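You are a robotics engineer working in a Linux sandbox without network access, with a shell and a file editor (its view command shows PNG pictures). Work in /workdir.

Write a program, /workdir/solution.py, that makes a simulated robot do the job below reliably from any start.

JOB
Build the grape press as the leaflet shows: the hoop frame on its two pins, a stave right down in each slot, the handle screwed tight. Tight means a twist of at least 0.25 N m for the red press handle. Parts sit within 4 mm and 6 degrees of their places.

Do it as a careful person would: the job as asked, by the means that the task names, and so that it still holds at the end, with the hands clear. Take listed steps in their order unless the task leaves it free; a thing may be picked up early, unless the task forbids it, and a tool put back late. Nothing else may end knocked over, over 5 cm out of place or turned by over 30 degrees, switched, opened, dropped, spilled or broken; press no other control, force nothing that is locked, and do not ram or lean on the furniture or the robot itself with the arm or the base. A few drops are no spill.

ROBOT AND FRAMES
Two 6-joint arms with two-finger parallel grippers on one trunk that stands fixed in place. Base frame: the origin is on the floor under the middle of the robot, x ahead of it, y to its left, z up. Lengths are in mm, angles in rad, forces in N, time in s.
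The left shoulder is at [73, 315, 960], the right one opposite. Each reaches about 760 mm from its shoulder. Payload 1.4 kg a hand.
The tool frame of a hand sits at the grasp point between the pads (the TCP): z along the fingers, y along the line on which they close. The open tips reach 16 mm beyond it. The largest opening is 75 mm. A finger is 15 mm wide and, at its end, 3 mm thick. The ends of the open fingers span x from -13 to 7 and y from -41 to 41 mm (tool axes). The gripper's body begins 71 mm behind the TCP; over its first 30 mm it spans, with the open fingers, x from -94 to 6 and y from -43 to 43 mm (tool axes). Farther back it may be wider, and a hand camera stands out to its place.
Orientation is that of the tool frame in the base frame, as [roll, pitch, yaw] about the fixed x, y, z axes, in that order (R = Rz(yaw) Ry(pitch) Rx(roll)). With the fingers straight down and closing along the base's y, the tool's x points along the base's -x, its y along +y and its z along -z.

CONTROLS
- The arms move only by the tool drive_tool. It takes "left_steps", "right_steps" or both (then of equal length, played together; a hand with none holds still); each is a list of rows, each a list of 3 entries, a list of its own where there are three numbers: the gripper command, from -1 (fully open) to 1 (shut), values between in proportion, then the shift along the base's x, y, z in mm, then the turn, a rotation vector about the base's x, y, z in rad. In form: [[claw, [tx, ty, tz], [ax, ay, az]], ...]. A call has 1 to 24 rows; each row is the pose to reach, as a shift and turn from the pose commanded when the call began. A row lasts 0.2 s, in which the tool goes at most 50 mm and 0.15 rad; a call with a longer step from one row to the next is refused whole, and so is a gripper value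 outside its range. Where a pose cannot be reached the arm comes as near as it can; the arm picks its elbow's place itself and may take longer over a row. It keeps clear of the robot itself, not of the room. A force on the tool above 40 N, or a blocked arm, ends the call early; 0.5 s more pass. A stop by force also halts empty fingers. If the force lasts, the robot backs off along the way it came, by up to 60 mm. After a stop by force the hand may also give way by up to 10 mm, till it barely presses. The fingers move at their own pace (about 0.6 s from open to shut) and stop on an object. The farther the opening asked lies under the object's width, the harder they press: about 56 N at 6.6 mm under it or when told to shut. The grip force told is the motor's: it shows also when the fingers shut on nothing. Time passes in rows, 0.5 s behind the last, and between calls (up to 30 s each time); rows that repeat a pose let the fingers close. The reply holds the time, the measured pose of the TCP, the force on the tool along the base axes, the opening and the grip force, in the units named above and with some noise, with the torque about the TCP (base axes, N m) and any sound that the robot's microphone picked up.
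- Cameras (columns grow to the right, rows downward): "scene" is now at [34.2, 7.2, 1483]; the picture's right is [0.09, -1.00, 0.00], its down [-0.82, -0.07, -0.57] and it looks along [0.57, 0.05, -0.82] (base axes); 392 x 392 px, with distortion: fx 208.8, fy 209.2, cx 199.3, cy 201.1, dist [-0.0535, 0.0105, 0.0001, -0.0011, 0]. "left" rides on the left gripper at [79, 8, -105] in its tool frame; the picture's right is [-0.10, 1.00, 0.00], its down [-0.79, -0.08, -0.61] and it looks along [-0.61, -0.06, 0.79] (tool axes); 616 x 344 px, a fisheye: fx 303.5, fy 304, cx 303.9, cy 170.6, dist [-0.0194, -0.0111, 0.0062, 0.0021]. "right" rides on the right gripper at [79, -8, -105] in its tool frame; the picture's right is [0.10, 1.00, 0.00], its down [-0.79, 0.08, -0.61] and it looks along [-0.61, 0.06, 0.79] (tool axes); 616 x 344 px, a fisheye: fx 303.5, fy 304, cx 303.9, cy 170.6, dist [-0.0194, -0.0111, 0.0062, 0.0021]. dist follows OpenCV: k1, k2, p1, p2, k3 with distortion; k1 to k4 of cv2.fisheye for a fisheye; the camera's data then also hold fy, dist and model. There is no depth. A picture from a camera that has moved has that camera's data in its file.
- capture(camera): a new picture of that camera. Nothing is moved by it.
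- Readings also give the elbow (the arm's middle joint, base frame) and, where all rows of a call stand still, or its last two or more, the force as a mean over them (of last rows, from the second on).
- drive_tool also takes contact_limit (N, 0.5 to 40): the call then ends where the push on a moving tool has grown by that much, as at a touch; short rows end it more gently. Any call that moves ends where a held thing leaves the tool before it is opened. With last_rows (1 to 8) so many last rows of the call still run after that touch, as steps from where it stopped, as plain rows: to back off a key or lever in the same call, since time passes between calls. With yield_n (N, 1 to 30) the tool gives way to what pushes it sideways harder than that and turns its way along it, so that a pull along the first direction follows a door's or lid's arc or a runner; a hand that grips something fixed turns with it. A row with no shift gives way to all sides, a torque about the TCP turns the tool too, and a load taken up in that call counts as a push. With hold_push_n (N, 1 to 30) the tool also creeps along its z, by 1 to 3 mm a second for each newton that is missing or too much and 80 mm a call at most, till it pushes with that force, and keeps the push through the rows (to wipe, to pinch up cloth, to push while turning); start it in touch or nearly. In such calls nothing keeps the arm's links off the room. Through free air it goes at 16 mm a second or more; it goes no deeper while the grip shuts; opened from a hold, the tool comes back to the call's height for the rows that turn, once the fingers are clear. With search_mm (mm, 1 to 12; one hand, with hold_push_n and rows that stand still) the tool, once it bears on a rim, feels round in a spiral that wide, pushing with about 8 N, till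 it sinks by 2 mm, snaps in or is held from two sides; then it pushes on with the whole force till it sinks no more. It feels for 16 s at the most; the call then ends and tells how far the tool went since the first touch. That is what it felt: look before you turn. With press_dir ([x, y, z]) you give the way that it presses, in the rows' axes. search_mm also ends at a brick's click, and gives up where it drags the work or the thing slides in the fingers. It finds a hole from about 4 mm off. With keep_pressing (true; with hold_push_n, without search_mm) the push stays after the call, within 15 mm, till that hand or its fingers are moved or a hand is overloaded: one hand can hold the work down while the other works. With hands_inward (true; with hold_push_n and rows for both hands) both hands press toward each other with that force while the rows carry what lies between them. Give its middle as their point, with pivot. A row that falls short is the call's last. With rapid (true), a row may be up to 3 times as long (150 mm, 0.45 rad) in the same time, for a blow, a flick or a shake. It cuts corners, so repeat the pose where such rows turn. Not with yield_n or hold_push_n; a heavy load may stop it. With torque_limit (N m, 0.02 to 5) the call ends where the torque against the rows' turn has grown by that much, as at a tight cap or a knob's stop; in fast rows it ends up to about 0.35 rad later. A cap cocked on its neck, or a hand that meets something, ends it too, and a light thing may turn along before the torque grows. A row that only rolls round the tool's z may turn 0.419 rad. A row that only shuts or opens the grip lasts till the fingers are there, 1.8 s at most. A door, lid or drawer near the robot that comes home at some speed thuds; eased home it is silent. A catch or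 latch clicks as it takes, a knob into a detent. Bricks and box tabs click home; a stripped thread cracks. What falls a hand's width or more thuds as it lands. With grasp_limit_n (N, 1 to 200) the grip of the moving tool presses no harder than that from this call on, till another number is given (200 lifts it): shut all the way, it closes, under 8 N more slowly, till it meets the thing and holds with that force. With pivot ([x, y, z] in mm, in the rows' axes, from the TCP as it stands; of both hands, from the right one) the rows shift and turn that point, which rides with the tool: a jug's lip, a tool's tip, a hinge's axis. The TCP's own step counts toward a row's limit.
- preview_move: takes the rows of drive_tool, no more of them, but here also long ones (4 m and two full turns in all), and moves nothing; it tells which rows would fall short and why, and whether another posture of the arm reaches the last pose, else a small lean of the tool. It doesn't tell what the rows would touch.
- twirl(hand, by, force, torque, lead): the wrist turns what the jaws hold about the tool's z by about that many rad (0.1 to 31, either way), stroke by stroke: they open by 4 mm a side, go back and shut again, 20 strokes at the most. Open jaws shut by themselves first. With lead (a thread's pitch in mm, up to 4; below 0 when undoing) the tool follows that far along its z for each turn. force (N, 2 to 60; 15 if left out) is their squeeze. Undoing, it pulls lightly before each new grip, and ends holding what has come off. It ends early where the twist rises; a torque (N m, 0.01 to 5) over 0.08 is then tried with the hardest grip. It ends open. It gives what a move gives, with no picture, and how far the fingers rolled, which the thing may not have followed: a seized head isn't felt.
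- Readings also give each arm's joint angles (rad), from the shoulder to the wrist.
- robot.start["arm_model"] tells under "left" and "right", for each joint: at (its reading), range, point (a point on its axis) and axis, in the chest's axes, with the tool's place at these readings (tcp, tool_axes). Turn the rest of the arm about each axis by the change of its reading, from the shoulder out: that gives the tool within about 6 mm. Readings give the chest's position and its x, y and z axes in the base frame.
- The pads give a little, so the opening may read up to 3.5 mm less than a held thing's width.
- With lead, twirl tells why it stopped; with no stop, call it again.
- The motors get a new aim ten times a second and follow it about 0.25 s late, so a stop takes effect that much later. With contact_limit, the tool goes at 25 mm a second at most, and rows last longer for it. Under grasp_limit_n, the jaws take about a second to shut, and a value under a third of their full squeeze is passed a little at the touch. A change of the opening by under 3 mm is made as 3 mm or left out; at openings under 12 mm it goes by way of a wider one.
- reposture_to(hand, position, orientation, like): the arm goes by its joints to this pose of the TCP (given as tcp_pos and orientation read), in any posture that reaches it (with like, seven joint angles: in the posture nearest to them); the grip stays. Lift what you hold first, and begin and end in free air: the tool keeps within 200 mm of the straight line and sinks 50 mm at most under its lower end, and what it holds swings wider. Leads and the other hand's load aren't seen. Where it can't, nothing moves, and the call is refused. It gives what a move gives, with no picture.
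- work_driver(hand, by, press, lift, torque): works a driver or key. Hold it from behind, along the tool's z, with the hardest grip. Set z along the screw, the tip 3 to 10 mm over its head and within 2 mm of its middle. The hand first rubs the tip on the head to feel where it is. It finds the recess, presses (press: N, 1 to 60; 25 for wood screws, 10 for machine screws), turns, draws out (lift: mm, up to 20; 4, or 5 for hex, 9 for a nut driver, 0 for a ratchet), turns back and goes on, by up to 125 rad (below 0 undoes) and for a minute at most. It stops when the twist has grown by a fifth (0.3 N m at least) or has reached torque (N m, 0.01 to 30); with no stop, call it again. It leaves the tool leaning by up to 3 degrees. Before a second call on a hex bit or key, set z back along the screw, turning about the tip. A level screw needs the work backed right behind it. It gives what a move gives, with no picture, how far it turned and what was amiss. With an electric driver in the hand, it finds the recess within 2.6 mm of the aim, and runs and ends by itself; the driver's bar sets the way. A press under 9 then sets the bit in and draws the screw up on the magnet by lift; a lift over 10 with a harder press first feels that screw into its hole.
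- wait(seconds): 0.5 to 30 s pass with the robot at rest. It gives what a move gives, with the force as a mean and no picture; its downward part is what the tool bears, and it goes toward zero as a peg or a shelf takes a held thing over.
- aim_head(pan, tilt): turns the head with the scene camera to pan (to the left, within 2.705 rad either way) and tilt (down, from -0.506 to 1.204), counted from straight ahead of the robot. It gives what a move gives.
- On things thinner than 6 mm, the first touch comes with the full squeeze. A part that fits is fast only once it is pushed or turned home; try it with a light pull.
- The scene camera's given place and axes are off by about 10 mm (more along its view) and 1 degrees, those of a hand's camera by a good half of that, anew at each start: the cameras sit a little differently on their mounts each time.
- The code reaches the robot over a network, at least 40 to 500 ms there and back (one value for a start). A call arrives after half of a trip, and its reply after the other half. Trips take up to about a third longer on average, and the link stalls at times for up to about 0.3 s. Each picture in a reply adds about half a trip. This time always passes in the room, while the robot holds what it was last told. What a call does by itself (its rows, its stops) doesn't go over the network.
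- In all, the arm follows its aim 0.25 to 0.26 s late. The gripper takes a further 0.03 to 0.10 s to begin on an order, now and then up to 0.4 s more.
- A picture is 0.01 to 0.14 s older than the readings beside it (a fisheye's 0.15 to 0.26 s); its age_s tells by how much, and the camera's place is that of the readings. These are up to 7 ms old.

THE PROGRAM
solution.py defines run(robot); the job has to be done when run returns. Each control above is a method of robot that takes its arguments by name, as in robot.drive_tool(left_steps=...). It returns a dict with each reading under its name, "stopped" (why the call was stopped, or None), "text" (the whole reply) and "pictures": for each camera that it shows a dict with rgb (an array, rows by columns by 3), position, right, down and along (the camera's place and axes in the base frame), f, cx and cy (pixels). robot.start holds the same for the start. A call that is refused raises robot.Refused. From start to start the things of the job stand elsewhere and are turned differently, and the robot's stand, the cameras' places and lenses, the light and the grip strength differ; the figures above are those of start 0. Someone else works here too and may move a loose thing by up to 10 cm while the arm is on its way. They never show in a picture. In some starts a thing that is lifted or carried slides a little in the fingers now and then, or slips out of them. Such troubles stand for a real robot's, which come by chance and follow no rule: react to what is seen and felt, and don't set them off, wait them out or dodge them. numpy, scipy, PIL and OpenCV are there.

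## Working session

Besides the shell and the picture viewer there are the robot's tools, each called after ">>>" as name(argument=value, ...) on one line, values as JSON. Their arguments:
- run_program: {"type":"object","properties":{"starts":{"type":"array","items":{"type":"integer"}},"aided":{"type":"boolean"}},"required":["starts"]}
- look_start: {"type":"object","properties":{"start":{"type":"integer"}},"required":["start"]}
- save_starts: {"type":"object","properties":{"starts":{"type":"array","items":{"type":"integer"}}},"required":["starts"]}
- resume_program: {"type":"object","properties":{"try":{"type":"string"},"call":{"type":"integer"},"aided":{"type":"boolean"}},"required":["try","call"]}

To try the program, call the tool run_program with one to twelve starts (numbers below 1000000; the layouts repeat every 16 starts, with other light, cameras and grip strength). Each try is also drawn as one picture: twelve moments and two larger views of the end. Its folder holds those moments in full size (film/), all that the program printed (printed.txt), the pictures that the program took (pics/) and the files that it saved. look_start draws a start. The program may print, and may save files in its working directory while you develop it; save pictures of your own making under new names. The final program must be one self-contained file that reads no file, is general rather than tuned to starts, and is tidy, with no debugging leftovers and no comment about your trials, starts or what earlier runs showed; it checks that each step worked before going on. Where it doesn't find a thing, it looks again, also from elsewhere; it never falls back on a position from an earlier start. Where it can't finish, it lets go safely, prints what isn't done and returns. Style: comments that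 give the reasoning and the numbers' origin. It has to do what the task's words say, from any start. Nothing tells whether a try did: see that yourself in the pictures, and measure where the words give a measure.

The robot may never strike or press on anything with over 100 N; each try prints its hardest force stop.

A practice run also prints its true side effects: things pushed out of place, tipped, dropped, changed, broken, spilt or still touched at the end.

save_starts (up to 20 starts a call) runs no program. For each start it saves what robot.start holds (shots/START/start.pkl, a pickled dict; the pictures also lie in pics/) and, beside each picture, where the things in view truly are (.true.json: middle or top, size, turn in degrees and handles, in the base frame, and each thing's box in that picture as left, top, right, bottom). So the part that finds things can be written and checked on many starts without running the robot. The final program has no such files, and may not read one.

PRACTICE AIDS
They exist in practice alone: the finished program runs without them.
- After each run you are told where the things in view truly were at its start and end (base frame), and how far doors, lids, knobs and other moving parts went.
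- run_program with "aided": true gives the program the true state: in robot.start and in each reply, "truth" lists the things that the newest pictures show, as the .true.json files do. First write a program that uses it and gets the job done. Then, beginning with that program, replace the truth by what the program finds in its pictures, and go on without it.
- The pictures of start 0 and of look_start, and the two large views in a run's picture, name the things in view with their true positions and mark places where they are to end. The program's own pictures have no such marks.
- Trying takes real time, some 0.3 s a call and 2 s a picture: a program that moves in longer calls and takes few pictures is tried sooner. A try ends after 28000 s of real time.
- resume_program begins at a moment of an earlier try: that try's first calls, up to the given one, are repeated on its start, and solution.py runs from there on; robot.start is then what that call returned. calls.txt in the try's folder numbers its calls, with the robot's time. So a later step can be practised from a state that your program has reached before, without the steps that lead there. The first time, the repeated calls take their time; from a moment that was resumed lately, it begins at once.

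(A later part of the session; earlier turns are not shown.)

View /workdir/dev/m.png

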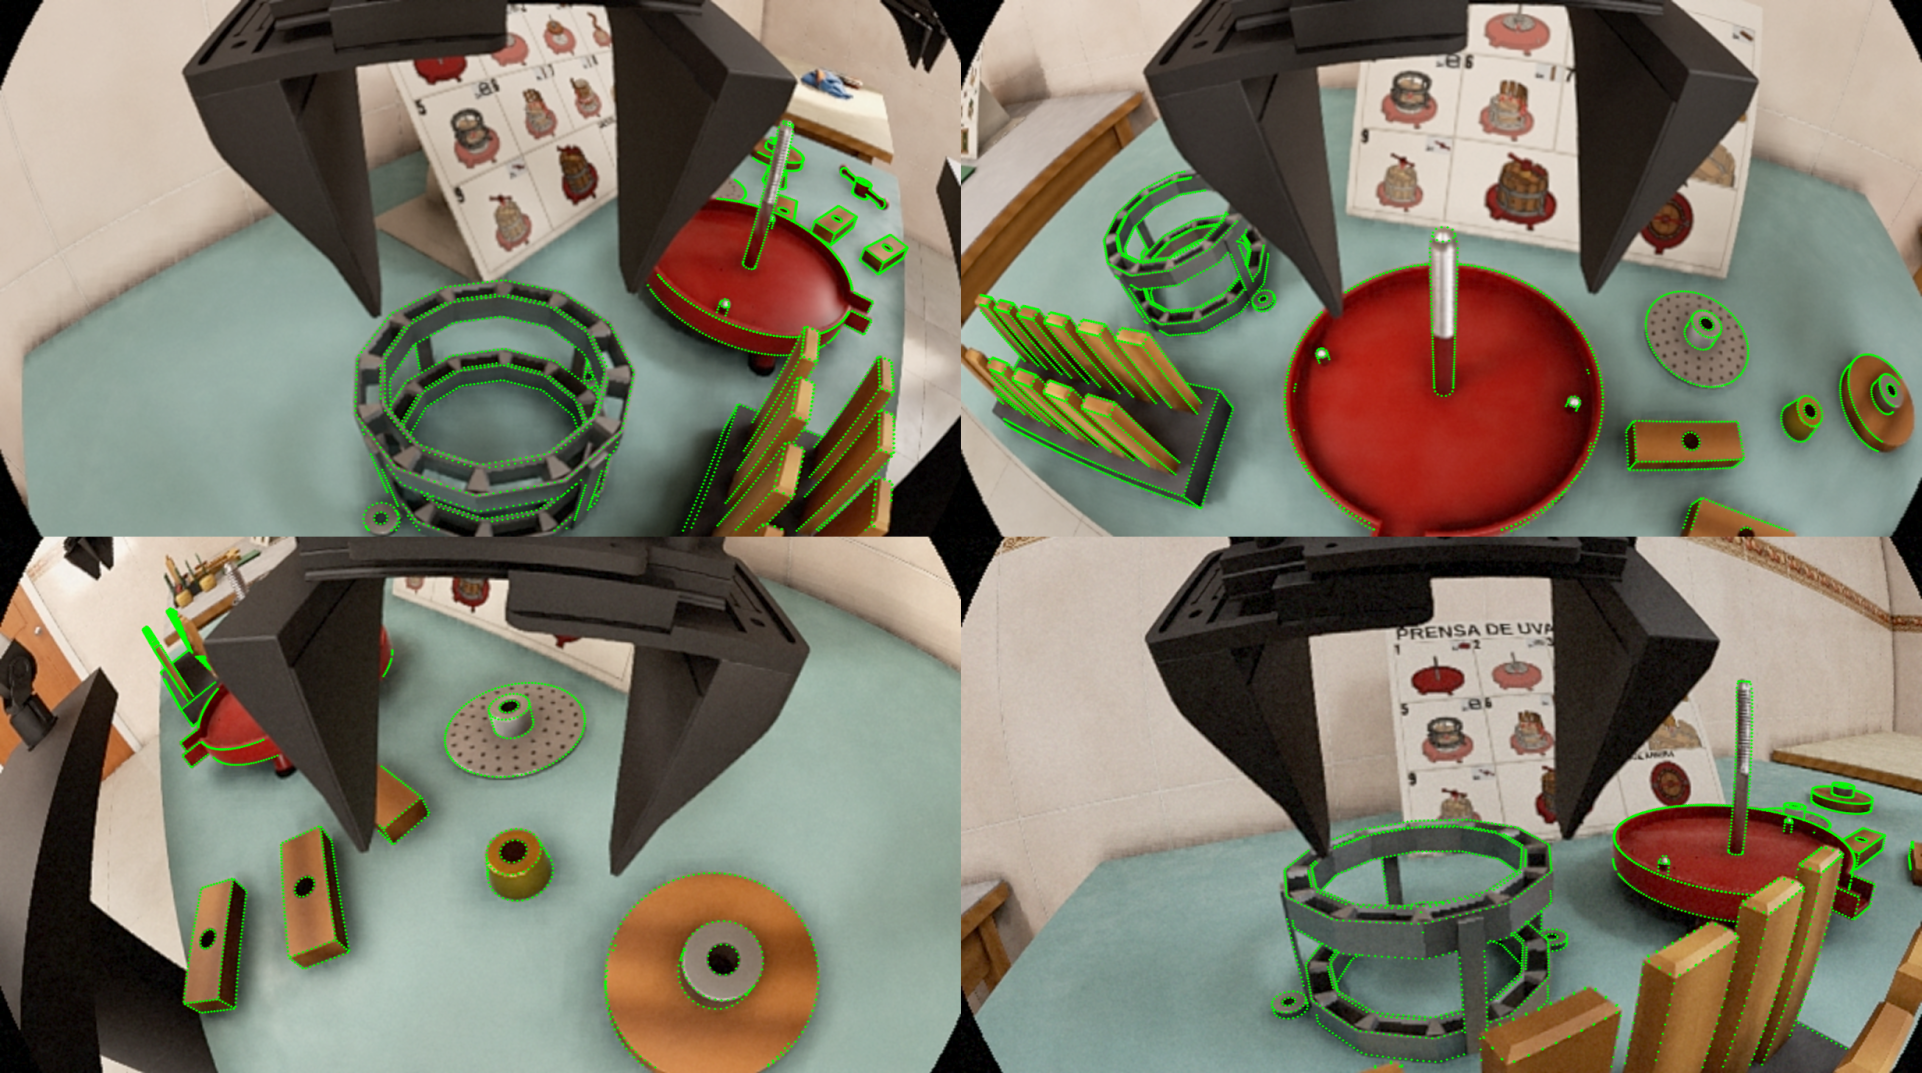

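```bash
cd /workdir; ls; ls dev src runs; wc -l src/* dev/*.py
```

```text
dev
pics
runs
shots
solution.py
src
start0
dev:
D.pkl
ba.py
cam.py
kin.py
m.png
m1.png
m2.png
mont.py
par.py
plot.py
sheet.py
t1.py
t2.py
t3.py
t4.py
tri.py
v.py
x.sh
xlib.py

runs:
002_start1
003_start7
004_start7
005_start7
006_start10
006_start7
007_start10
008_start13
008_start7

src:
a_geom.py
b_vision.py
   66 src/a_geom.py
  369 src/b_vision.py
   36 dev/ba.py
   27 dev/cam.py
   40 dev/kin.py
   10 dev/mont.py
   80 dev/par.py
   18 dev/plot.py
   13 dev/sheet.py
   18 dev/t1.py
   20 dev/t2.py
   27 dev/t3.py
   24 dev/t4.py
   23 dev/tri.py
   30 dev/v.py
   67 dev/xlib.py
  868 total
```

```bash
cd /workdir; cat src/a_geom.py; cat dev/xlib.py; cat dev/x.sh
```

```text
import numpy as np
import cv2
from scipy.spatial import ConvexHull
from scipy.spatial.transform import Rotation as Rot

TABLE_Z = 740.0
UP = np.array([0.0, 0.0, 1.0])
def unit(v):
    v = np.asarray(v, float)
    return v / np.linalg.norm(v, axis=-1, keepdims=True)
def wrap(a, period=2 * np.pi):
    return (a + period / 2) % period - period / 2
def rot_x(a):
    c, s = np.cos(a), np.sin(a)
    return np.array([[1, 0, 0], [0, c, -s], [0, s, c]])
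def rot_y(a):
    c, s = np.cos(a), np.sin(a)
    return np.array([[c, 0, s], [0, 1, 0], [-s, 0, c]])
def rot_z(a):
    c, s = np.cos(a), np.sin(a)
    return np.array([[c, -s, 0], [s, c, 0], [0, 0, 1]])
def expm(v):
    return cv2.Rodrigues(np.asarray(v, float).reshape(3))[0]
def logm(R):
    return Rot.from_matrix(R).as_rotvec()
def pose(R, p):
    T = np.eye(4); T[:3, :3] = R; T[:3, 3] = p
    return T
def inv(T):
    return pose(T[:3, :3].T, -T[:3, :3].T @ T[:3, 3])
def apply(T, P):
    return np.asarray(P, float) @ T[:3, :3].T + T[:3, 3]
DOWN = np.diag([-1.0, 1.0, -1.0])
def tool_rot(yaw, tilt, roll=0.0):
    return rot_z(yaw) @ rot_y(-tilt) @ DOWN @ rot_z(roll)

SIDE = {'left': 1.0, 'right': -1.0}
UPPER, FORE, FORE_BEND = 264.0, np.hypot(245.0, 60.0), np.arctan2(60.0, 245.0)
def arm_axis(hand):
    return np.array([60.0, 300.0 * SIDE[hand]])
def joints_for(hand, T):
    """(azimuth, shoulder, elbow, wrist pitch, wrist yaw, roll), spare reach"""
    R = T[:3, :3]
    w = T[:3, 3] - 166.3 * R[:, 2] - 44.0 * R[:, 0]
    d = w[:2] - arm_axis(hand)
    az = np.arctan2(d[1], d[0])
    M = rot_z(-az) @ R @ DOWN
    pitch = np.arctan2(M[0, 2], M[2, 2]); yaw = -np.arcsin(np.clip(M[1, 2], -1, 1)); roll = np.arctan2(M[1, 0], M[1, 1])
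    r = np.hypot(*d) + 74.0 * np.sin(pitch) - 20.0
    z = w[2] + 74.0 * np.cos(pitch) - 960.0
    L = np.hypot(r, z)
    bend = np.arccos(np.clip((L * L - UPPER ** 2 - FORE ** 2) / (2 * UPPER * FORE), -1, 1))
    sh = np.arctan2(r, z) - np.arctan2(FORE * np.sin(bend), UPPER + FORE * np.cos(bend))
    el = bend + FORE_BEND
    return np.array([az, sh, el, pitch + np.pi - sh - el, yaw, roll]), UPPER + FORE - L
def forward(hand, q):
    az, sh, el, wp, yaw, roll = q
    A = rot_z(az); pitch = sh + el + wp - np.pi
    e = np.array([20.0, 0, 960.0]) + rot_y(sh) @ [0, 0, UPPER]
    j5 = e + rot_y(sh + el - FORE_BEND) @ [0, 0, FORE]
    w = j5 + rot_y(pitch) @ [0, 0, -74.0]
    R = A @ rot_y(pitch) @ rot_x(yaw) @ rot_z(roll) @ DOWN
    return pose(R, np.r_[arm_axis(hand), 0] + A @ w + 166.3 * R[:, 2] + 44.0 * R[:, 0])
def read_joints(hand, a):
    s = SIDE[hand]
    return np.array([-s * a[0], a[1], a[3], a[4], s * (a[5] - np.pi / 2), s * a[6]])
import pickle
np.set_printoptions(precision=2,suppress=True,linewidth=200)
class X:
    def __init__(s,robot):
        s.robot=robot; s.r=robot.start; s.cmd={h:s.T(h) for h in SIDE}; s.grip={h:1-2*s.r[h+'_grip_width']/75. if s.r[h+'_grip_force']<3 else 1. for h in SIDE}; s.log=[]
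        for h in SIDE: s.grip[h]=float(np.clip(s.grip[h],-1,1))
    def T(s,h): return pose(Rot.from_euler('xyz',s.r[h+'_orientation']).as_matrix(),s.r[h+'_tcp_pos'])
    def go(s,h,T,width=None,step=30.,turn=0.12,hold=1,**kw):
        if width is not None: s.grip[h]=float(1-2*width/75.)
        d=T[:3,3]-s.cmd[h][:3,3]; w=logm(T[:3,:3]@s.cmd[h][:3,:3].T)
        n=max(1,int(np.ceil(max(np.linalg.norm(d)/step,np.linalg.norm(w)/turn))))
        if n+hold>24:
            s.go(h,pose(expm(w/2)@s.cmd[h][:3,:3],s.cmd[h][:3,3]+d/2),None,step,turn,0,**kw)
            if s.r['stopped']: return s.r
            return s.go(h,T,None,step,turn,hold,**kw)
        rows=[[s.grip[h],(d*min(1,(i+1)/n)).tolist(),(w*min(1,(i+1)/n)).tolist()] for i in range(n+hold)]
        s.r=s.robot.drive_tool(**{h+'_steps':rows},**kw)
        s.cmd[h]=T.copy() if not s.r['stopped'] else s.T(h)
        if s.r['stopped']: print('STOP',s.r['stopped'])
        return s.r
    def rel(s,h,d,**kw):
        T=s.cmd[h].copy(); T[:3,3]+=d; return s.go(h,T,**kw)
    def exact(s,h,T,n=2,**kw):
        s.go(h,T,**kw)
        for i in range(n):
            M=s.T(h); C=s.cmd[h].copy(); C[:3,3]+=T[:3,3]-M[:3,3]; C[:3,:3]=T[:3,:3]@M[:3,:3].T@C[:3,:3]
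            s.go(h,C)
    def show(s,h,tag=''):
        M=s.T(h); r=s.r
        print(tag,'t',r['clock'],'pos',M[:3,3],'err',M[:3,3]-s.cmd[h][:3,3],np.degrees(logm(M[:3,:3]@s.cmd[h][:3,:3].T)),'F',r[h+'_force'],r[h+'_wrist_torque'],'w',r[h+'_grip_width'],r[h+'_grip_force'],list(r['pictures']) if r.get('pictures') else '')
    def snap(s,cam,tag=''):
        r=s.robot.capture(camera=cam)
        s.log.append(dict(tag=tag,cam=cam,pic=r['pictures'][cam],truth=r.get('truth'),read={k:v for k,v in s.r.items() if k not in('pictures','truth','text')}))
        pickle.dump(s.log,open('log.pkl','wb')); return r
    def truth(s,name,r=None):
        return [t for t in (r or s.r).get('truth') or [] if name in t['name']]
    PLAY=np.array([3.5,11.,6.,4.5,4.,5.])*1e-3
    def rows(s,h,Ts,**kw):
        C=s.cmd[h]
        rows=[[s.grip[h],(T[:3,3]-C[:3,3]).tolist(),logm(T[:3,:3]@C[:3,:3].T).tolist()] for T in Ts]
        s.r=s.robot.drive_tool(**{h+'_steps':rows},**kw)
        s.cmd[h]=Ts[-1].copy() if not s.r['stopped'] else s.T(h)
        if s.r['stopped']: print('STOP',s.r['stopped'])
    def q(s,h): return joints_for(h,s.T(h))[0]
    def sync(s,h):
        T=s.T(h); s.r=s.robot.reposture_to(hand=h,position=T[:3,3].tolist(),orientation=Rot.from_matrix(T[:3,:3]).as_euler('xyz').tolist()); s.cmd[h]=T
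    def dither(s,h,T,n=8,rep=2,a=1.8):
        q=joints_for(h,T)[0]; sg=np.array([1,1,-1,1,1,1])
        Ts=[]
        for i in range(n): Ts+=[forward(h,q+sg*(-1)**i*s.PLAY*a*(1-i/n))]*rep
        s.rows(h,Ts+[T])
    def nudge(s,h,T):
        q=joints_for(h,T)[0]; e=q-s.q(h)
        s.rows(h,[forward(h,q+s.PLAY*np.clip(e/0.0015,-1,1))]*2)
LO=np.array([-2.5,-1.5,0.3,-1.5,-1.5,-2.0]); HI=np.array([2.5,2.0,3.0,1.5,1.5,2.0])
def okq(h,T):
    q,sp=joints_for(h,T); return sp>6 and np.all(q>LO) and np.all(q<HI)
def views(h,target,dist,zmin,rng,n,tilt=(-0.2,0.7),yaw=1.3):
    out=[]; az=np.arctan2(*(np.array(target[:2])-arm_axis(h))[::-1])
    for i in range(20000):
        R=tool_rot(az+rng.uniform(-yaw,yaw),rng.uniform(*tilt))@rot_x(rng.uniform(-.25,.25))
        a=rng.uniform(0.33,0.5); d=R@np.array([-np.sin(a),0,np.cos(a)])
        cam=np.array(target)-d*rng.uniform(*dist); p=cam-R@[79,0,-105]; T=pose(R,p)
        if min(p[2],cam[2]-10)>zmin and okq(h,T) and p[0]>150 and cam[0]>120: out.append(T)
        if len(out)==n: break
    out.sort(key=lambda T:joints_for(h,T)[0][5])
    return out
#!/bin/bash
cd /workdir; cat src/a_geom.py dev/xlib.py - > solution.py
```

```bash
cd /workdir; cat src/b_vision.py
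```

```text
# ----------------------------------------------------------------------------------------------
# Pictures, and fitting of known shapes to their edges
# ----------------------------------------------------------------------------------------------

class View:
    """One picture with its lens. T is the camera's pose (columns: right, down, along)."""

    def __init__(self, pic, T=None, teal=None):
        self.rgb = np.ascontiguousarray(pic['rgb'])
        self.focal = np.array([pic['f'], pic.get('fy', pic['f'])], float)
        self.centre = np.array([pic['cx'], pic['cy']], float)
        self.dist = np.asarray(pic['dist'], float)
        self.fisheye = pic.get('model') == 'fisheye'
        u, _, vt = np.linalg.svd(np.c_[pic['right'], pic['down'], pic['along']])
        self.given = pose(u @ vt, pic['position'])
        self.T = self.given.copy() if T is None else T
        # A root of the intensity shows the edges of the dark frame as well as those of pale wood.
        self.soft = cv2.GaussianBlur(self.rgb.astype(np.float32), (0, 0), 0.7)
        r, g, b = cv2.split(np.sqrt(self.soft + 12.0) * 20.0)
        tone = cv2.merge([(r + g + b) / 3.0, r - g, 0.6 * ((r + g) / 2.0 - b)])
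        self.gx = cv2.Sobel(tone, cv2.CV_32F, 1, 0, ksize=3, scale=0.125)
        self.gy = cv2.Sobel(tone, cv2.CV_32F, 0, 1, ksize=3, scale=0.125)
        logs = np.log(self.soft + 10.0)
        self.colour = np.dstack([logs[..., 0] - logs[..., 1], logs[..., 1] - logs[..., 2], self.soft[..., 1]])
        self.teal = self.table_colour(teal)
        self.stuff = self.stuff_maps()

    def table_colour(self, known):
        """The table top's (log red/green, log green/blue, green): the white balance for all else."""
        colour = self.colour[4::6, 4::6].reshape(-1, 3)
        colour = colour[colour[:, 2] > 70.0]
        # Nothing else in the room is nearly as poor in red as the table top.
        limit = np.percentile(colour[:, 0], 5) + 0.05 if known is None else known[0] + 0.04
        top = colour[colour[:, 0] < limit]
        if len(top) < 60:
            return known if known is not None else np.array([-0.17, 0.07, 160.0])
        return np.median(top, 0) if known is None else np.r_[known[:2], np.median(top[:, 2])]

    def stuff_maps(self):
        """For each material, how much each pixel looks like it (0 to 1).

        Against the table, the two log ratios rise by about (0.6, 0.55) on wood, (1.4, 0) on red paint,
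        (0.4, 1) on brass and (0.25, 0) on bare steel; the dark parts are less than half as bright."""
        warm, yellow = self.colour[..., 0] - self.teal[0], self.colour[..., 1] - self.teal[1]
        bright = self.colour[..., 2] / self.teal[2]
        red = ramp(warm - yellow, 0.45, 0.8) * ramp(warm, 0.5, 0.8)
        wood = ramp(warm, 0.25, 0.42) * ramp(yellow, 0.12, 0.3) * (1 - red)
        brass = ramp(yellow, 0.3, 0.6) * (1 - red)
        plain = (1 - red) * (1 - np.maximum(wood, brass))
        grey = ramp(warm, 0.06, 0.17)
        maps = {'red': red, 'wood': wood, 'brass': brass, 'steel': grey * plain * ramp(bright, 0.15, 0.35),
                'iron': np.maximum(ramp(bright, 0.7, 0.45), grey * ramp(bright, 1.0, 0.8)) * plain,
                'black': ramp(bright, 0.7, 0.4) * plain,
                'table': (1 - grey) * ramp(bright, 0.3, 0.5)}
        return {name: m.astype(np.float32) for name, m in maps.items()}

    def lens(self, X):
        """Pixels of points given in the camera's own axes."""
        k = self.dist
        if self.fisheye:
            r = np.hypot(X[..., 0], X[..., 1]) + 1e-9
            t = np.minimum(np.arctan2(r, X[..., 2]), 1.5)
            t2 = t * t
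            xy = X[..., :2] * (t * (1 + t2 * (k[0] + t2 * (k[1] + t2 * (k[2] + t2 * k[3])))) / r)[..., None]
        else:
            z = np.maximum(X[..., 2], 1.0)
            a, b = X[..., 0] / z, X[..., 1] / z
            r2 = a * a + b * b
            g = 1 + r2 * (k[0] + r2 * (k[1] + r2 * k[4]))
            xy = np.stack([a * g + 2 * k[2] * a * b + k[3] * (r2 + 2 * a * a),
                           b * g + k[2] * (r2 + 2 * b * b) + 2 * k[3] * a * b], -1)
        return xy * self.focal + self.centre

    def project(self, P):
        return self.lens((np.asarray(P, float) - self.T[:3, 3]) @ self.T[:3, :3])

    def rays(self, uv):
        """Unit directions, in the base frame, of the given pixels."""
        K = np.array([[self.focal[0], 0, self.centre[0]], [0, self.focal[1], self.centre[1]], [0, 0, 1]])
        uv = np.asarray(uv, float).reshape(-1, 1, 2)
        xy = (cv2.fisheye.undistortPoints if self.fisheye else cv2.undistortPoints)(uv, K, self.dist)
        return unit(np.c_[xy.reshape(-1, 2), np.ones(len(uv))]) @ self.T[:3, :3].T

    def on_level(self, uv, z):
        d = self.rays(uv)
        return self.T[:3, 3] + d * ((z - self.T[2, 3]) / np.minimum(d[:, 2], -1e-3))[:, None]

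    def inside(self, uv, margin=3.0):
        h, w = self.rgb.shape[:2]
        ok = (uv[..., 0] > margin) & (uv[..., 0] < w - 1 - margin) & (uv[..., 1] > margin) & (uv[..., 1] < h - 1 - margin)
        if self.fisheye:  # the lens's circle ends a little over 310 px from the centre
            ok &= np.linalg.norm(uv - self.centre, axis=-1) < 300.0
        return ok

    def edge_strength(self, uv, normal):
        """Change of tone across the normals at the pixels, less a share of the change along them."""
        gx, gy = lookup(self.gx, uv), lookup(self.gy, uv)
        nx, ny = normal[..., :1], normal[..., 1:]
        across = np.linalg.norm(gx * nx + gy * ny, axis=-1)
        along = np.linalg.norm(gy * nx - gx * ny, axis=-1)
        return np.maximum(across - 0.7 * along, 0.0)


def ramp(x, zero, one):
    return np.clip((x - zero) / (one - zero), 0.0, 1.0)


def lookup(image, uv):
    """Interpolated values of an image at an array of pixels."""
    flat = np.asarray(uv, np.float32).reshape(-1, 2)
    n = len(flat)
    grid = np.zeros((n // 1024 + 1, 1024, 2), np.float32)  # remap takes only a 2D map of bounded size
    grid.reshape(-1, 2)[:n] = flat
    out = cv2.remap(image, grid, None, cv2.INTER_LINEAR, borderMode=cv2.BORDER_REPLICATE)
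    return out.reshape((-1,) + image.shape[2:])[:n].reshape(uv.shape[:-1] + image.shape[2:])


class Shape:
    """A part as the camera sees it: sharp edges, outlines of round stretches, and convex solids that hide."""
    SPACING = 3.0  # mm between the points that stand for an edge
    PLANES = 12    # faces of each solid; fewer are padded

    def __init__(self, stuff):
        self.stuff = stuff
        self.points, self.tangents = np.zeros((0, 3)), np.zeros((0, 3))
        self.rounds, self.balls = [], []
        self.solids = np.zeros((0, self.PLANES + 2, 4))

    def line(self, a, b):
        a, b = np.asarray(a, float), np.asarray(b, float)
        n = max(1, int(np.linalg.norm(b - a) / self.SPACING + 0.37))
        self.points = np.r_[self.points, a + (b - a) * ((np.arange(n) + 0.5) / n)[:, None]]
        self.tangents = np.r_[self.tangents, np.tile(unit(b - a), (n, 1))]

    def loop(self, corners):
        for a, b in zip(corners, np.roll(corners, -1, 0)):
            self.line(a, b)

    def circle(self, r, z, at=(0.0, 0.0), start=0.0, end=2 * np.pi):
        n = max(10, int((end - start) * r / self.SPACING + 0.37))
        a = start + (np.arange(n) + 0.5) * (end - start) / n
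        self.points = np.r_[self.points, np.c_[at[0] + r * np.cos(a), at[1] + r * np.sin(a), np.full(n, z)]]
        self.tangents = np.r_[self.tangents, np.c_[-np.sin(a), np.cos(a), np.zeros(n)]]

    def solid(self, corners):
        planes = ConvexHull(np.asarray(corners, float)).equations
        planes = planes[np.unique(np.round(planes * [50, 50, 50, 1] + 0.123), axis=0, return_index=True)[1]]
        self.solids = np.r_[self.solids, np.resize(planes, (1, self.PLANES + 2, 4))]

    def prism(self, outline, z0, z1, edges=True):
        low, high = (np.c_[outline, np.full(len(outline), z)] for z in (z0, z1))
        self.solid(np.r_[low, high])
        if edges:
            self.loop(low)
            self.loop(high)
            for a, b in zip(low, high):
                self.line(a, b)

    def cone(self, r0, z0, r1, z1, at=(0.0, 0.0), rims=(True, True), hides=True):
        """An upright cylinder or cone."""
        self.rounds.append((np.array([at[0], at[1], z0]), np.array([at[0], at[1], z1]), r0, r1))
        for wanted, r, z in zip(rims, (r0, r1), (z0, z1)):
            if wanted:
                self.circle(r, z, at)
        if hides:
            a = np.arange(self.PLANES) * 2 * np.pi / self.PLANES
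            self.solid(np.concatenate([np.c_[at[0] + r * np.cos(a), at[1] + r * np.sin(a), np.full(len(a), z)]
                                       for r, z in ((r0, z0), (r1, z1))]))

    def edges_from(self, eye):
        """Edge points and their directions for a camera at eye (in the shape's own frame)."""
        points, tangents = [self.points], [self.tangents]
        for a, b, r0, r1 in self.rounds:
            length = np.linalg.norm(b - a)
            axis = (b - a) / length
            height = (eye - a) @ axis
            off = eye - a - height * axis
            away = np.linalg.norm(off) + 1e-9
            cos = (r0 + (r1 - r0) * height / length) / away
            if abs(cos) < 0.97:
                n = max(1, int(length / self.SPACING + 0.37))
                for side in (-1, 1):
                    out = (cos * off + side * np.sqrt(1 - cos * cos) * np.cross(axis, off)) / away
                    p, q = a + r0 * out, b + r1 * out
                    points.append(p + (q - p) * ((np.arange(n) + 0.5) / n)[:, None])
                    tangents.append(np.tile(unit(q - p), (n, 1)))
        for middle, r in self.balls:
            sight = unit(eye - middle)
            u = unit(np.cross(sight, [1.0, 0.0, 1e-3]))
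            v = np.cross(sight, u)
            a = np.linspace(-2.2, 2.2, 13)[:, None] + (np.pi / 2 if v @ (middle * [1, 1, 0]) > 0 else -np.pi / 2)
            points.append(middle + r * (np.cos(a) * u + np.sin(a) * v))
            tangents.append(np.cos(a) * v - np.sin(a) * u)
        return np.concatenate(points), np.concatenate(tangents)

    def hides(self, eye, points, grow):
        """Which points lie behind the solids (grown by grow mm), all in the shape's own frame."""
        hidden = np.zeros(len(points), bool)
        rays = (points - eye).astype(np.float32)
        for planes in self.solids.astype(np.float32):
            room = (grow - planes[:, :3] @ eye - planes[:, 3]).astype(np.float32)
            rate = rays @ planes[:, :3].T
            t = room / np.where(np.abs(rate) < 1e-6, 1e-6, rate)
            enter = np.where(rate < -1e-6, t, 0.0).max(1)
            leave = np.where(rate > -1e-6, t, 1.0).min(1)
            hidden |= enter < np.minimum(leave, 1.0)
        return hidden


class Body:
    """A shape at a pose. doubt: how far it may be off, in mm along and rad about the base axes.

    A body without doubt stays where it is; a mute one only hides what lies behind it."""

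    def __init__(self, shape, T, doubt=None, mute=False):
        self.shape, self.T, self.mute = shape, T.copy(), mute
        self.doubt = None if doubt is None else np.asarray(doubt, float)
        self.seen, self.match, self.spread = 0, 0.0, np.full(6, np.inf)


def doubt(across, up, tilt_deg, turn_deg):
    return np.r_[across, across, up, np.radians([tilt_deg, tilt_deg, turn_deg])]


def moved(T, step):
    """T shifted by step[:3] and turned about its own origin by step[3:] (base axes)."""
    return pose(expm(step[3:]) @ T[:3, :3], T[:3, 3] + step[:3])


def visible_edges(view, body, others):
    """The edge points of a body that the camera has in sight, and their directions (body's frame)."""
    eye = apply(inv(body.T), view.T[:3, 3])
    points, tangents = body.shape.edges_from(eye)
    keep = view.inside(view.project(apply(body.T, points)))
    keep &= np.abs(np.sum(unit(points - eye) * tangents, 1)) < 0.97
    points, tangents = points[keep], tangents[keep]
    keep = ~body.shape.hides(eye, points, -0.5)
    points, tangents = points[keep], tangents[keep]
    for other in others:
        if other is not body and len(points):
            to_other = inv(other.T)
            keep = ~other.shape.hides(apply(to_other, view.T[:3, 3]), apply(to_other @ body.T, points),
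                                      1.0 if other.mute else -0.3)
            points, tangents = points[keep], tangents[keep]
    return points, tangents


def image_normals(view, P, tangents):
    uv = view.project(P)
    d = unit(view.project(P + 0.5 * tangents) - uv + 1e-12)
    return uv, np.stack([-d[..., 1], d[..., 0]], -1)


def outline_sides(view, body, uv, normal):
    """+1 where an edge is the body's outline and its normal points out of it, -1 if into it, else 0."""
    to_body = inv(body.T)
    eye = apply(to_body, view.T[:3, 3])
    rays = view.rays(np.r_[uv - 2.5 * normal, uv + 2.5 * normal]) @ to_body[:3, :3].T
    hit = body.shape.hides(eye, eye + 3000.0 * rays, 0.3).astype(float)
    return hit[:len(uv)] - hit[len(uv):]


def search(view, bodies, subjects, spread, tries=1500):
    """Coarse step before fit: shifts the subjects together (the camera, if there are none) within the
    spread so that each outline has its material inside and not outside. Returns that contrast, up to 1."""
    rng = np.random.default_rng(0)
    outlines = []
    for body in subjects or [b for b in bodies if not b.mute]:
        points, tangents = visible_edges(view, body, bodies)
        if len(points):
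            P = apply(body.T, points)
            uv, normal = image_normals(view, P, tangents @ body.T[:3, :3].T)
            side = outline_sides(view, body, uv, normal)
            keep = np.flatnonzero(side)
            outlines += [(body.shape.stuff, P[k], normal[k] * side[k]) for k in keep]
    if len(outlines) < 8:
        return 0.0
    outlines = outlines[::len(outlines) // 160 + 1]
    stuffs, P, normal = (np.array(column) for column in zip(*outlines))
    pivot = np.mean([b.T[:3, 3] for b in subjects], 0) if subjects else view.T[:3, 3]
    best, width = np.zeros((1, 6)), 1.0
    for gap in (5.0, 3.5, 2.5, 2.0):
        steps = best[rng.integers(len(best), size=tries)] + rng.normal(size=(tries, 6)) * width * spread
        steps[:len(best)] = best
        turns = Rot.from_rotvec(steps[:, 3:]).as_matrix()
        Q = (P - pivot) @ turns.transpose(0, 2, 1) + pivot + steps[:, None, :3]
        uv = view.project(Q)
        contrast = np.zeros(tries)
        for stuff in set(stuffs):
            own = stuffs == stuff
            blurred = cv2.GaussianBlur(view.stuff[stuff], (0, 0), 0.6 * gap)
            at, out = uv[:, own], gap * normal[own]
            contrast += np.sum(lookup(blurred, at - out) - lookup(blurred, at + out), 1) / len(P)
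        order = np.argsort(0.004 * np.sum((steps / np.maximum(spread, 1e-6)) ** 2, 1) - contrast)
        best, width = steps[order[:12]], width * 0.35
    shift = pose(turns[order[0]], pivot + best[0, :3] - turns[order[0]] @ pivot)
    for body in subjects:
        body.T = shift @ body.T
    if not subjects:
        view.T = inv(shift) @ view.T
    return float(contrast[order[0]])


def find_edges(view, uv, normal, reach):
    """The three best edges within reach px across each point: their pixels and weights."""
    steps = np.arange(-reach - 1, reach + 1.01, 0.5)
    at = uv[:, None] + steps[:, None] * normal[:, None]
    along = np.stack([normal[:, 1], -normal[:, 0]], -1)[:, None]
    s = sum(view.edge_strength(at + k * along, normal[:, None]) for k in (-1.0, 0.0, 1.0)) / 3.0
    before, here, after = s[:, :-2], s[:, 1:-1], s[:, 2:]
    peak = np.where((here > before) & (here >= after) & (here > 1.5), here, 0.0)
    best = np.argsort(-peak, 1)[:, :3]
    before, here, after, peak = (np.take_along_axis(a, best, 1) for a in (before, here, after, peak))
    offset = steps[1:-1][best] + np.clip(0.25 * (after - before) / np.maximum(2 * here - before - after, 1e-6), -0.3, 0.3)
    weight = peak ** 2 / (peak ** 2 + 25.0) * np.sqrt(peak / (peak[:, :1] + 1e-6))
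    return uv[:, None] + offset[..., None] * normal[:, None], weight


def fit(view, bodies, camera_doubt=None, reach=6.0):
    """Moves the bodies in doubt (and the camera, if it is) till their edges lie on the picture's.

    Each edge point weighs the edges near it by strength and closeness, in a window that narrows from
    reach px to about one. Leaves in each body the number of its points in sight, the share of them
    that found an edge, and the spread that remains; returns the camera's spread."""
    active = [b for b in bodies if not b.mute]
    free = [b for b in active if b.doubt is not None]
    holders = [view] + free
    before = [h.T.copy() for h in holders]
    doubts = np.concatenate([np.zeros(6) if camera_doubt is None else camera_doubt] + [b.doubt for b in free])
    prior = 1.0 / np.maximum(doubts, 1e-6) ** 2
    A = np.diag(prior)
    for window in ([reach] if reach > 3 else []) + [3.0, 2.0]:
        tracks = []
        for body in active:
            points, tangents = visible_edges(view, body, bodies)
            body.seen, body.match = len(points), 0.0
            if len(points):
                uv, normal = image_normals(view, apply(body.T, points), tangents @ body.T[:3, :3].T)
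                tracks.append((body, points, normal) + find_edges(view, uv, normal, window))
        for sigma in np.geomspace(0.55 * window, max(0.6, 0.22 * window), 5):
            gone = np.concatenate([np.r_[h.T[:3, 3] - T[:3, 3], logm(h.T[:3, :3] @ T[:3, :3].T)]
                                   for h, T in zip(holders, before)])
            A, g = np.diag(prior), -prior * gone
            for body, points, normal, found, weight in tracks:
                P = apply(body.T, points)
                uv = view.project(P)
                slope = np.stack([np.sum((view.project(P + 0.1 * e) - uv) * normal, 1) for e in np.eye(3)], 1) / 0.1
                gaps = np.sum((found - uv[:, None]) * normal[:, None], -1)
                w = weight * np.exp(-0.5 * (gaps / sigma) ** 2)
                trust = w.sum(1) / (w.sum(1) + 0.15)
                gap = np.sum(w * gaps, 1) / (w.sum(1) + 1e-9)
                J = np.zeros((len(P), len(prior)))
                J[:, :6] = -np.c_[slope, np.cross(P - view.T[:3, 3], slope)]
                if body in free:
                    k = 6 * (1 + free.index(body))
                    J[:, k:k + 6] = np.c_[slope, np.cross(P - body.T[:3, 3], slope)]
                # Neighbouring points err alike, so each counts as if it were good to 1.5 px only.
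                A += J.T @ (J * trust[:, None]) / 1.5 ** 2
                g += J.T @ (trust * gap) / 1.5 ** 2
                body.match = float(np.mean(np.max(weight * (np.abs(gaps) < 1.0), 1) > 0.25))
            step = np.linalg.solve(A, g)
            for k, holder in enumerate(holders):
                holder.T = moved(holder.T, step[6 * k:6 * k + 6])
    spread = np.sqrt(np.diag(np.linalg.inv(A)))
    for k, body in enumerate(free):
        body.spread = spread[6 * k + 6:6 * k + 12]
    return spread[:6]
```

```bash
cd /workdir; cat dev/par.py dev/v.py
```

```text
# parametric shapes for calibration
D=dict(pan_r=112.,pan_ri=107.,pan_top=50.,pan_low=24.,floor=28.,sp_w=17.,sp_top=40.,sp_low=24.,sp_wi=13.,pin_at=92.,pin_r=4.,pin_sh=44.,pin_top=49.,spin_r=7.,spin_sh=174.,spin_rt=3.5,
 f_in=60.,f_out=77.,f_up=66.,f_low=18.,s_in=62.5,s_out=73.5,s_w=13.7,s_z=81.5,p_w=6.,p_top=81.,lug_r=10.,lug_h=4.5,lug_z=4.,lug_at=92.,
 st_t=2.,st_hub=15.,st_hole=8.,bo_t=16.,bo_hub=20.,bo_hole=8.,bl_hole=8.,co_top=15.,co_hole=8.,
 ha_r=15.,ha_h=22.,ha_hole=7.,ha_arm=5.,ha_z=12.,ha_len=58.,ha_ball=8.,
 rk_l=128.,rk_w=42.,rk_h=26.,stv_ch=1.8,stv_cz=3.)
def rect(hx,hy,x=0.,y=0.): return np.array([[x-hx,y-hy],[x+hx,y-hy],[x+hx,y+hy],[x-hx,y+hy]])
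def turned(xy,a): return np.asarray(xy,float)@rot_z(a)[:2,:2].T
def at_z(xy,z): return np.c_[xy,np.full(len(xy),z)]
def mk_base(D):
    s=Shape('red'); gap=0.17; a0=-np.pi/2+gap; a1=1.5*np.pi-gap
    s.circle(D['pan_r'],D['pan_top'],start=a0,end=a1); s.circle(D['pan_ri'],D['pan_top'],start=a0,end=a1); s.circle(D['pan_r'],D['pan_low'],start=a0,end=a1)
    s.cone(D['pan_r'],D['pan_low'],D['pan_r'],D['pan_top'],rims=(0,0),hides=False)
    s.cone(D['pan_r'],D['pan_low'],D['pan_r'],D['floor'],rims=(0,0))
    a=np.linspace(a0,a1,21)
    for p,q in zip(a,a[1:]): s.prism([[r*np.cos(t),r*np.sin(t)] for r,t in((D['pan_ri']+1,p),(D['pan_r'],p),(D['pan_r'],q),(D['pan_ri']+1,q))],D['pan_low'],D['pan_top'],edges=False)
    s.prism(rect(D['sp_w'],12,0,-124),D['sp_low'],D['floor'],edges=False)
    s.line([-D['sp_w'],-136,D['sp_low']],[D['sp_w'],-136,D['sp_low']])
    for k in(-1,1):
        s.prism(rect((D['sp_w']-D['sp_wi'])/2,12,k*(D['sp_w']+D['sp_wi'])/2,-124),D['sp_low'],D['sp_top'],edges=False)
        w=k*D['sp_w']
        s.line([w,-112,D['sp_top']],[w,-136,D['sp_top']]); s.line([w,-112,D['sp_low']],[w,-136,D['sp_low']]); s.line([w,-136,D['sp_top']],[w,-136,D['sp_low']])
        s.line([k*D['sp_wi'],-112,D['sp_top']],[k*D['sp_wi'],-136,D['sp_top']])
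        at=(k*D['pin_at'],0)
        s.cone(D['pin_r'],D['floor'],D['pin_r'],D['pin_sh'],at,rims=(0,1)); s.cone(D['pin_r'],D['pin_sh'],0.5,D['pin_top'],at,rims=(0,0))
    s.cone(D['spin_r'],D['floor'],D['spin_r'],D['spin_sh'],rims=(1,0)); s.cone(D['spin_r'],D['spin_sh'],D['spin_rt'],180,rims=(0,1))
    return s
def mk_frame(D):
    s=Shape('iron'); t=np.tan(np.pi/12); i,o=D['f_in'],D['f_out']
    for k in range(12):
        a=k*np.pi/6; seg=turned([[i,-i*t],[o,-o*t],[o,o*t],[i,i*t]],a)
        for z0,z1 in((0,D['f_low']),(D['f_up'],84.)):
            s.prism(seg,z0,z1,edges=False)
            for z in(z0,z1):
                c=at_z(seg,z); s.line(c[1],c[2]); s.line(c[3],c[0])
            c=at_z(turned(rect((D['s_out']-D['s_in'])/2,D['s_w'],(D['s_out']+D['s_in'])/2),a),z1)
            s.line(c[3],c[0])
        if k%3==0:
            p=turned(rect((79.5-o)/2,D['p_w'],(79.5+o)/2),a); s.prism(p,0,D['p_top'],edges=False)
            for j in(1,2): s.line([*p[j],D['f_low']],[*p[j],D['f_up']])
    for k in(-1,1):
        at=(k*D['lug_at'],0); s.cone(D['lug_r'],0,D['lug_r'],D['lug_z'],at); s.circle(D['lug_h'],D['lug_z'],at)
    return s
def mk_disc(t,hub,hole,top):
    s=Shape('wood' if t>5 else 'steel'); s.cone(56,0,56,t,rims=(t>5,1)); s.cone(hub,t,hub,top); s.circle(hole,top); return s
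def mk_block(D):
    s=Shape('wood'); s.prism(rect(48,17),0,18); s.circle(D['bl_hole'],18); return s
def mk_collar(D):
    s=Shape('brass'); s.cone(20,0,D['co_top'],22); s.circle(D['co_hole'],22); return s
def mk_handle(D):
    s=Shape('red'); s.cone(D['ha_r'],0,D['ha_r'],D['ha_h']); s.circle(D['ha_hole'],D['ha_h'])
    for k in(-1,1):
        L,z,r,b=D['ha_len'],D['ha_z'],D['ha_arm'],D['ha_ball']
        s.rounds.append((np.array([k*D['ha_r'],0,z]),np.array([k*(L-b),0,z]),r,r))
        s.prism(rect((L-D['ha_r'])/2,r*.7,k*(L+D['ha_r'])/2),z-r*.7,z+r*.7,edges=False)
        s.balls.append((np.array([k*L,0,z]),b))
    return s
def mk_stave(D):
    s=Shape('wood'); c,z=D['stv_ch'],D['stv_cz']; full=rect(13,5); end=rect(13-c,5-c)
    s.solid(np.r_[at_z(end,0),at_z(full,z),at_z(full,115-z),at_z(end,115)])
    s.loop(at_z(end,115)); s.loop(at_z(end,0)); s.loop(at_z(full,115-z));s.loop(at_z(full,z))
    for p in full: s.line([*p,z],[*p,115-z])
    return s
def mk_rack(D):
    s=Shape('iron'); s.prism(rect(D['rk_l'],D['rk_w']),0,D['rk_h']); return s
def mk_all(D):
    return dict(base=mk_base(D),frame=mk_frame(D),strainer=mk_disc(D['st_t'],D['st_hub'],D['st_hole'],22),board=mk_disc(D['bo_t'],D['bo_hub'],D['bo_hole'],30),block=mk_block(D),collar=mk_collar(D),handle=mk_handle(D),stave=mk_stave(D),rack=mk_rack(D))
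G=dict(xf=6.9,xf2=8.,xb=-6.8,xb2=-51.8,t0=2.3,t1=7.1,z1=-10.8,t2=22.3,z2=-50.,z3=-62.,gap=0.,gap2=1.5)
def mk_grip(w,G=G):
    s=Shape('black')
    for k in(-1,1):
        y=lambda t:k*(w/2+t)
        xb=lambda z:G['xb']+(G['xb2']-G['xb'])*(16-z)/(16+50.)
        ft=[[G['xf'],y(G['gap']),16],[G['xf'],y(G['t0']),16],[G['xf'],y(G['t1']),G['z1']],[G['xf2'],y(G['t2']),G['z2']],[G['xf2'],y(G['t2']),G['z3']],[G['xf2'],y(G['gap2']),G['z3']]]
        bt=[[G['xb'],y(G['gap']),16],[G['xb'],y(G['t0']),16],[xb(G['z1']),y(G['gap']),G['z1']],[xb(G['z1']),y(G['t1']),G['z1']],[xb(-62),y(G['gap']),-62],[xb(-62),y(G['t2']),-62]]
        s.solid(ft[:3]+bt[:4]+[[G['xf'],y(0),G['z1']]]); s.solid(ft[2:]+bt[2:]+[[G['xf'],y(0),G['z1']]])
        for a,b in zip(ft[:4],ft[1:5]): s.line(a,b)
        s.line(ft[0],bt[0]); s.line(bt[0],[xb(-35),y(G['gap']),-35]); s.line(ft[0],ft[1])
    s.prism(rect(52,62,-43),-100,-60,edges=False)
    return s
import sys,pickle,json,glob,time
for f in ['src/a_geom.py','src/b_vision.py','dev/par.py']: exec(open('/workdir/'+f).read())
np.set_printoptions(precision=2,suppress=True,linewidth=200)
def rT(r,h): return pose(Rot.from_euler('xyz',r[h+'_orientation']).as_matrix(),r[h+'_tcp_pos'])
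def draw(view,bodies,s=2,flip=True,crop=None,g=0.75):
    im=cv2.resize(view.rgb[:,:,::-1],None,fx=s,fy=s,interpolation=cv2.INTER_CUBIC); im=(255*(im/255.)**g).astype(np.uint8)
    for b in bodies:
        if b.mute: continue
        P,_=visible_edges(view,b,bodies)
        for u in view.project(apply(b.T,P)): cv2.circle(im,(int(((u[0]+.5)*s-.5)*16),int(((u[1]+.5)*s-.5)*16)),14,(0,255,0) if b.match>0.5 else (255,0,255),-1,cv2.LINE_AA,4)
    if flip and view.fisheye: im=np.ascontiguousarray(im[::-1,::-1])
    if crop: im=im[crop[1]*s:crop[3]*s,crop[0]*s:crop[2]*s]
    return im
def grid(ims,cols,fn='/workdir/dev/m.png'):
    ims=list(ims)
    while len(ims)%cols: ims.append(ims[0]*0)
    cv2.imwrite(fn,np.vstack([np.hstack(ims[i:i+cols]) for i in range(0,len(ims),cols)]))
KEY={'grape press base':'base','steel strainer':'strainer','round pressing board':'board','pressing block':'block','brass thrust collar':'collar','slotted hoop frame':'frame','oak stave':'stave'}
def truth_poses(tr):
    out=[]; st=[]
    for t in tr:
        k=KEY.get(t['name'],'handle'); R=rot_z(np.radians(t['yaw'])); p=np.array([*t['centre'][:2],t['foot_top_z'][0]],float)
        if k=='base': p+=R@[0,12,0]
        if k=='stave': st.append(p)
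        else: out.append((k,pose(R,p)))
    if len(st)>=8:
        ex=unit(st[5]-st[0]); R=rot_z(np.arctan2(ex[1],ex[0])); loc=[np.array([(i%6-2.5)*42,(i//6-.5)*52,0]) for i in range(12)]
        c=np.mean([p-R@l for p,l in zip(st,loc)],0)
        out+=[('stave',pose(R,c+R@l)) for l in loc]; out.append(('rack',pose(R,[c[0],c[1],740])))
    return out
```

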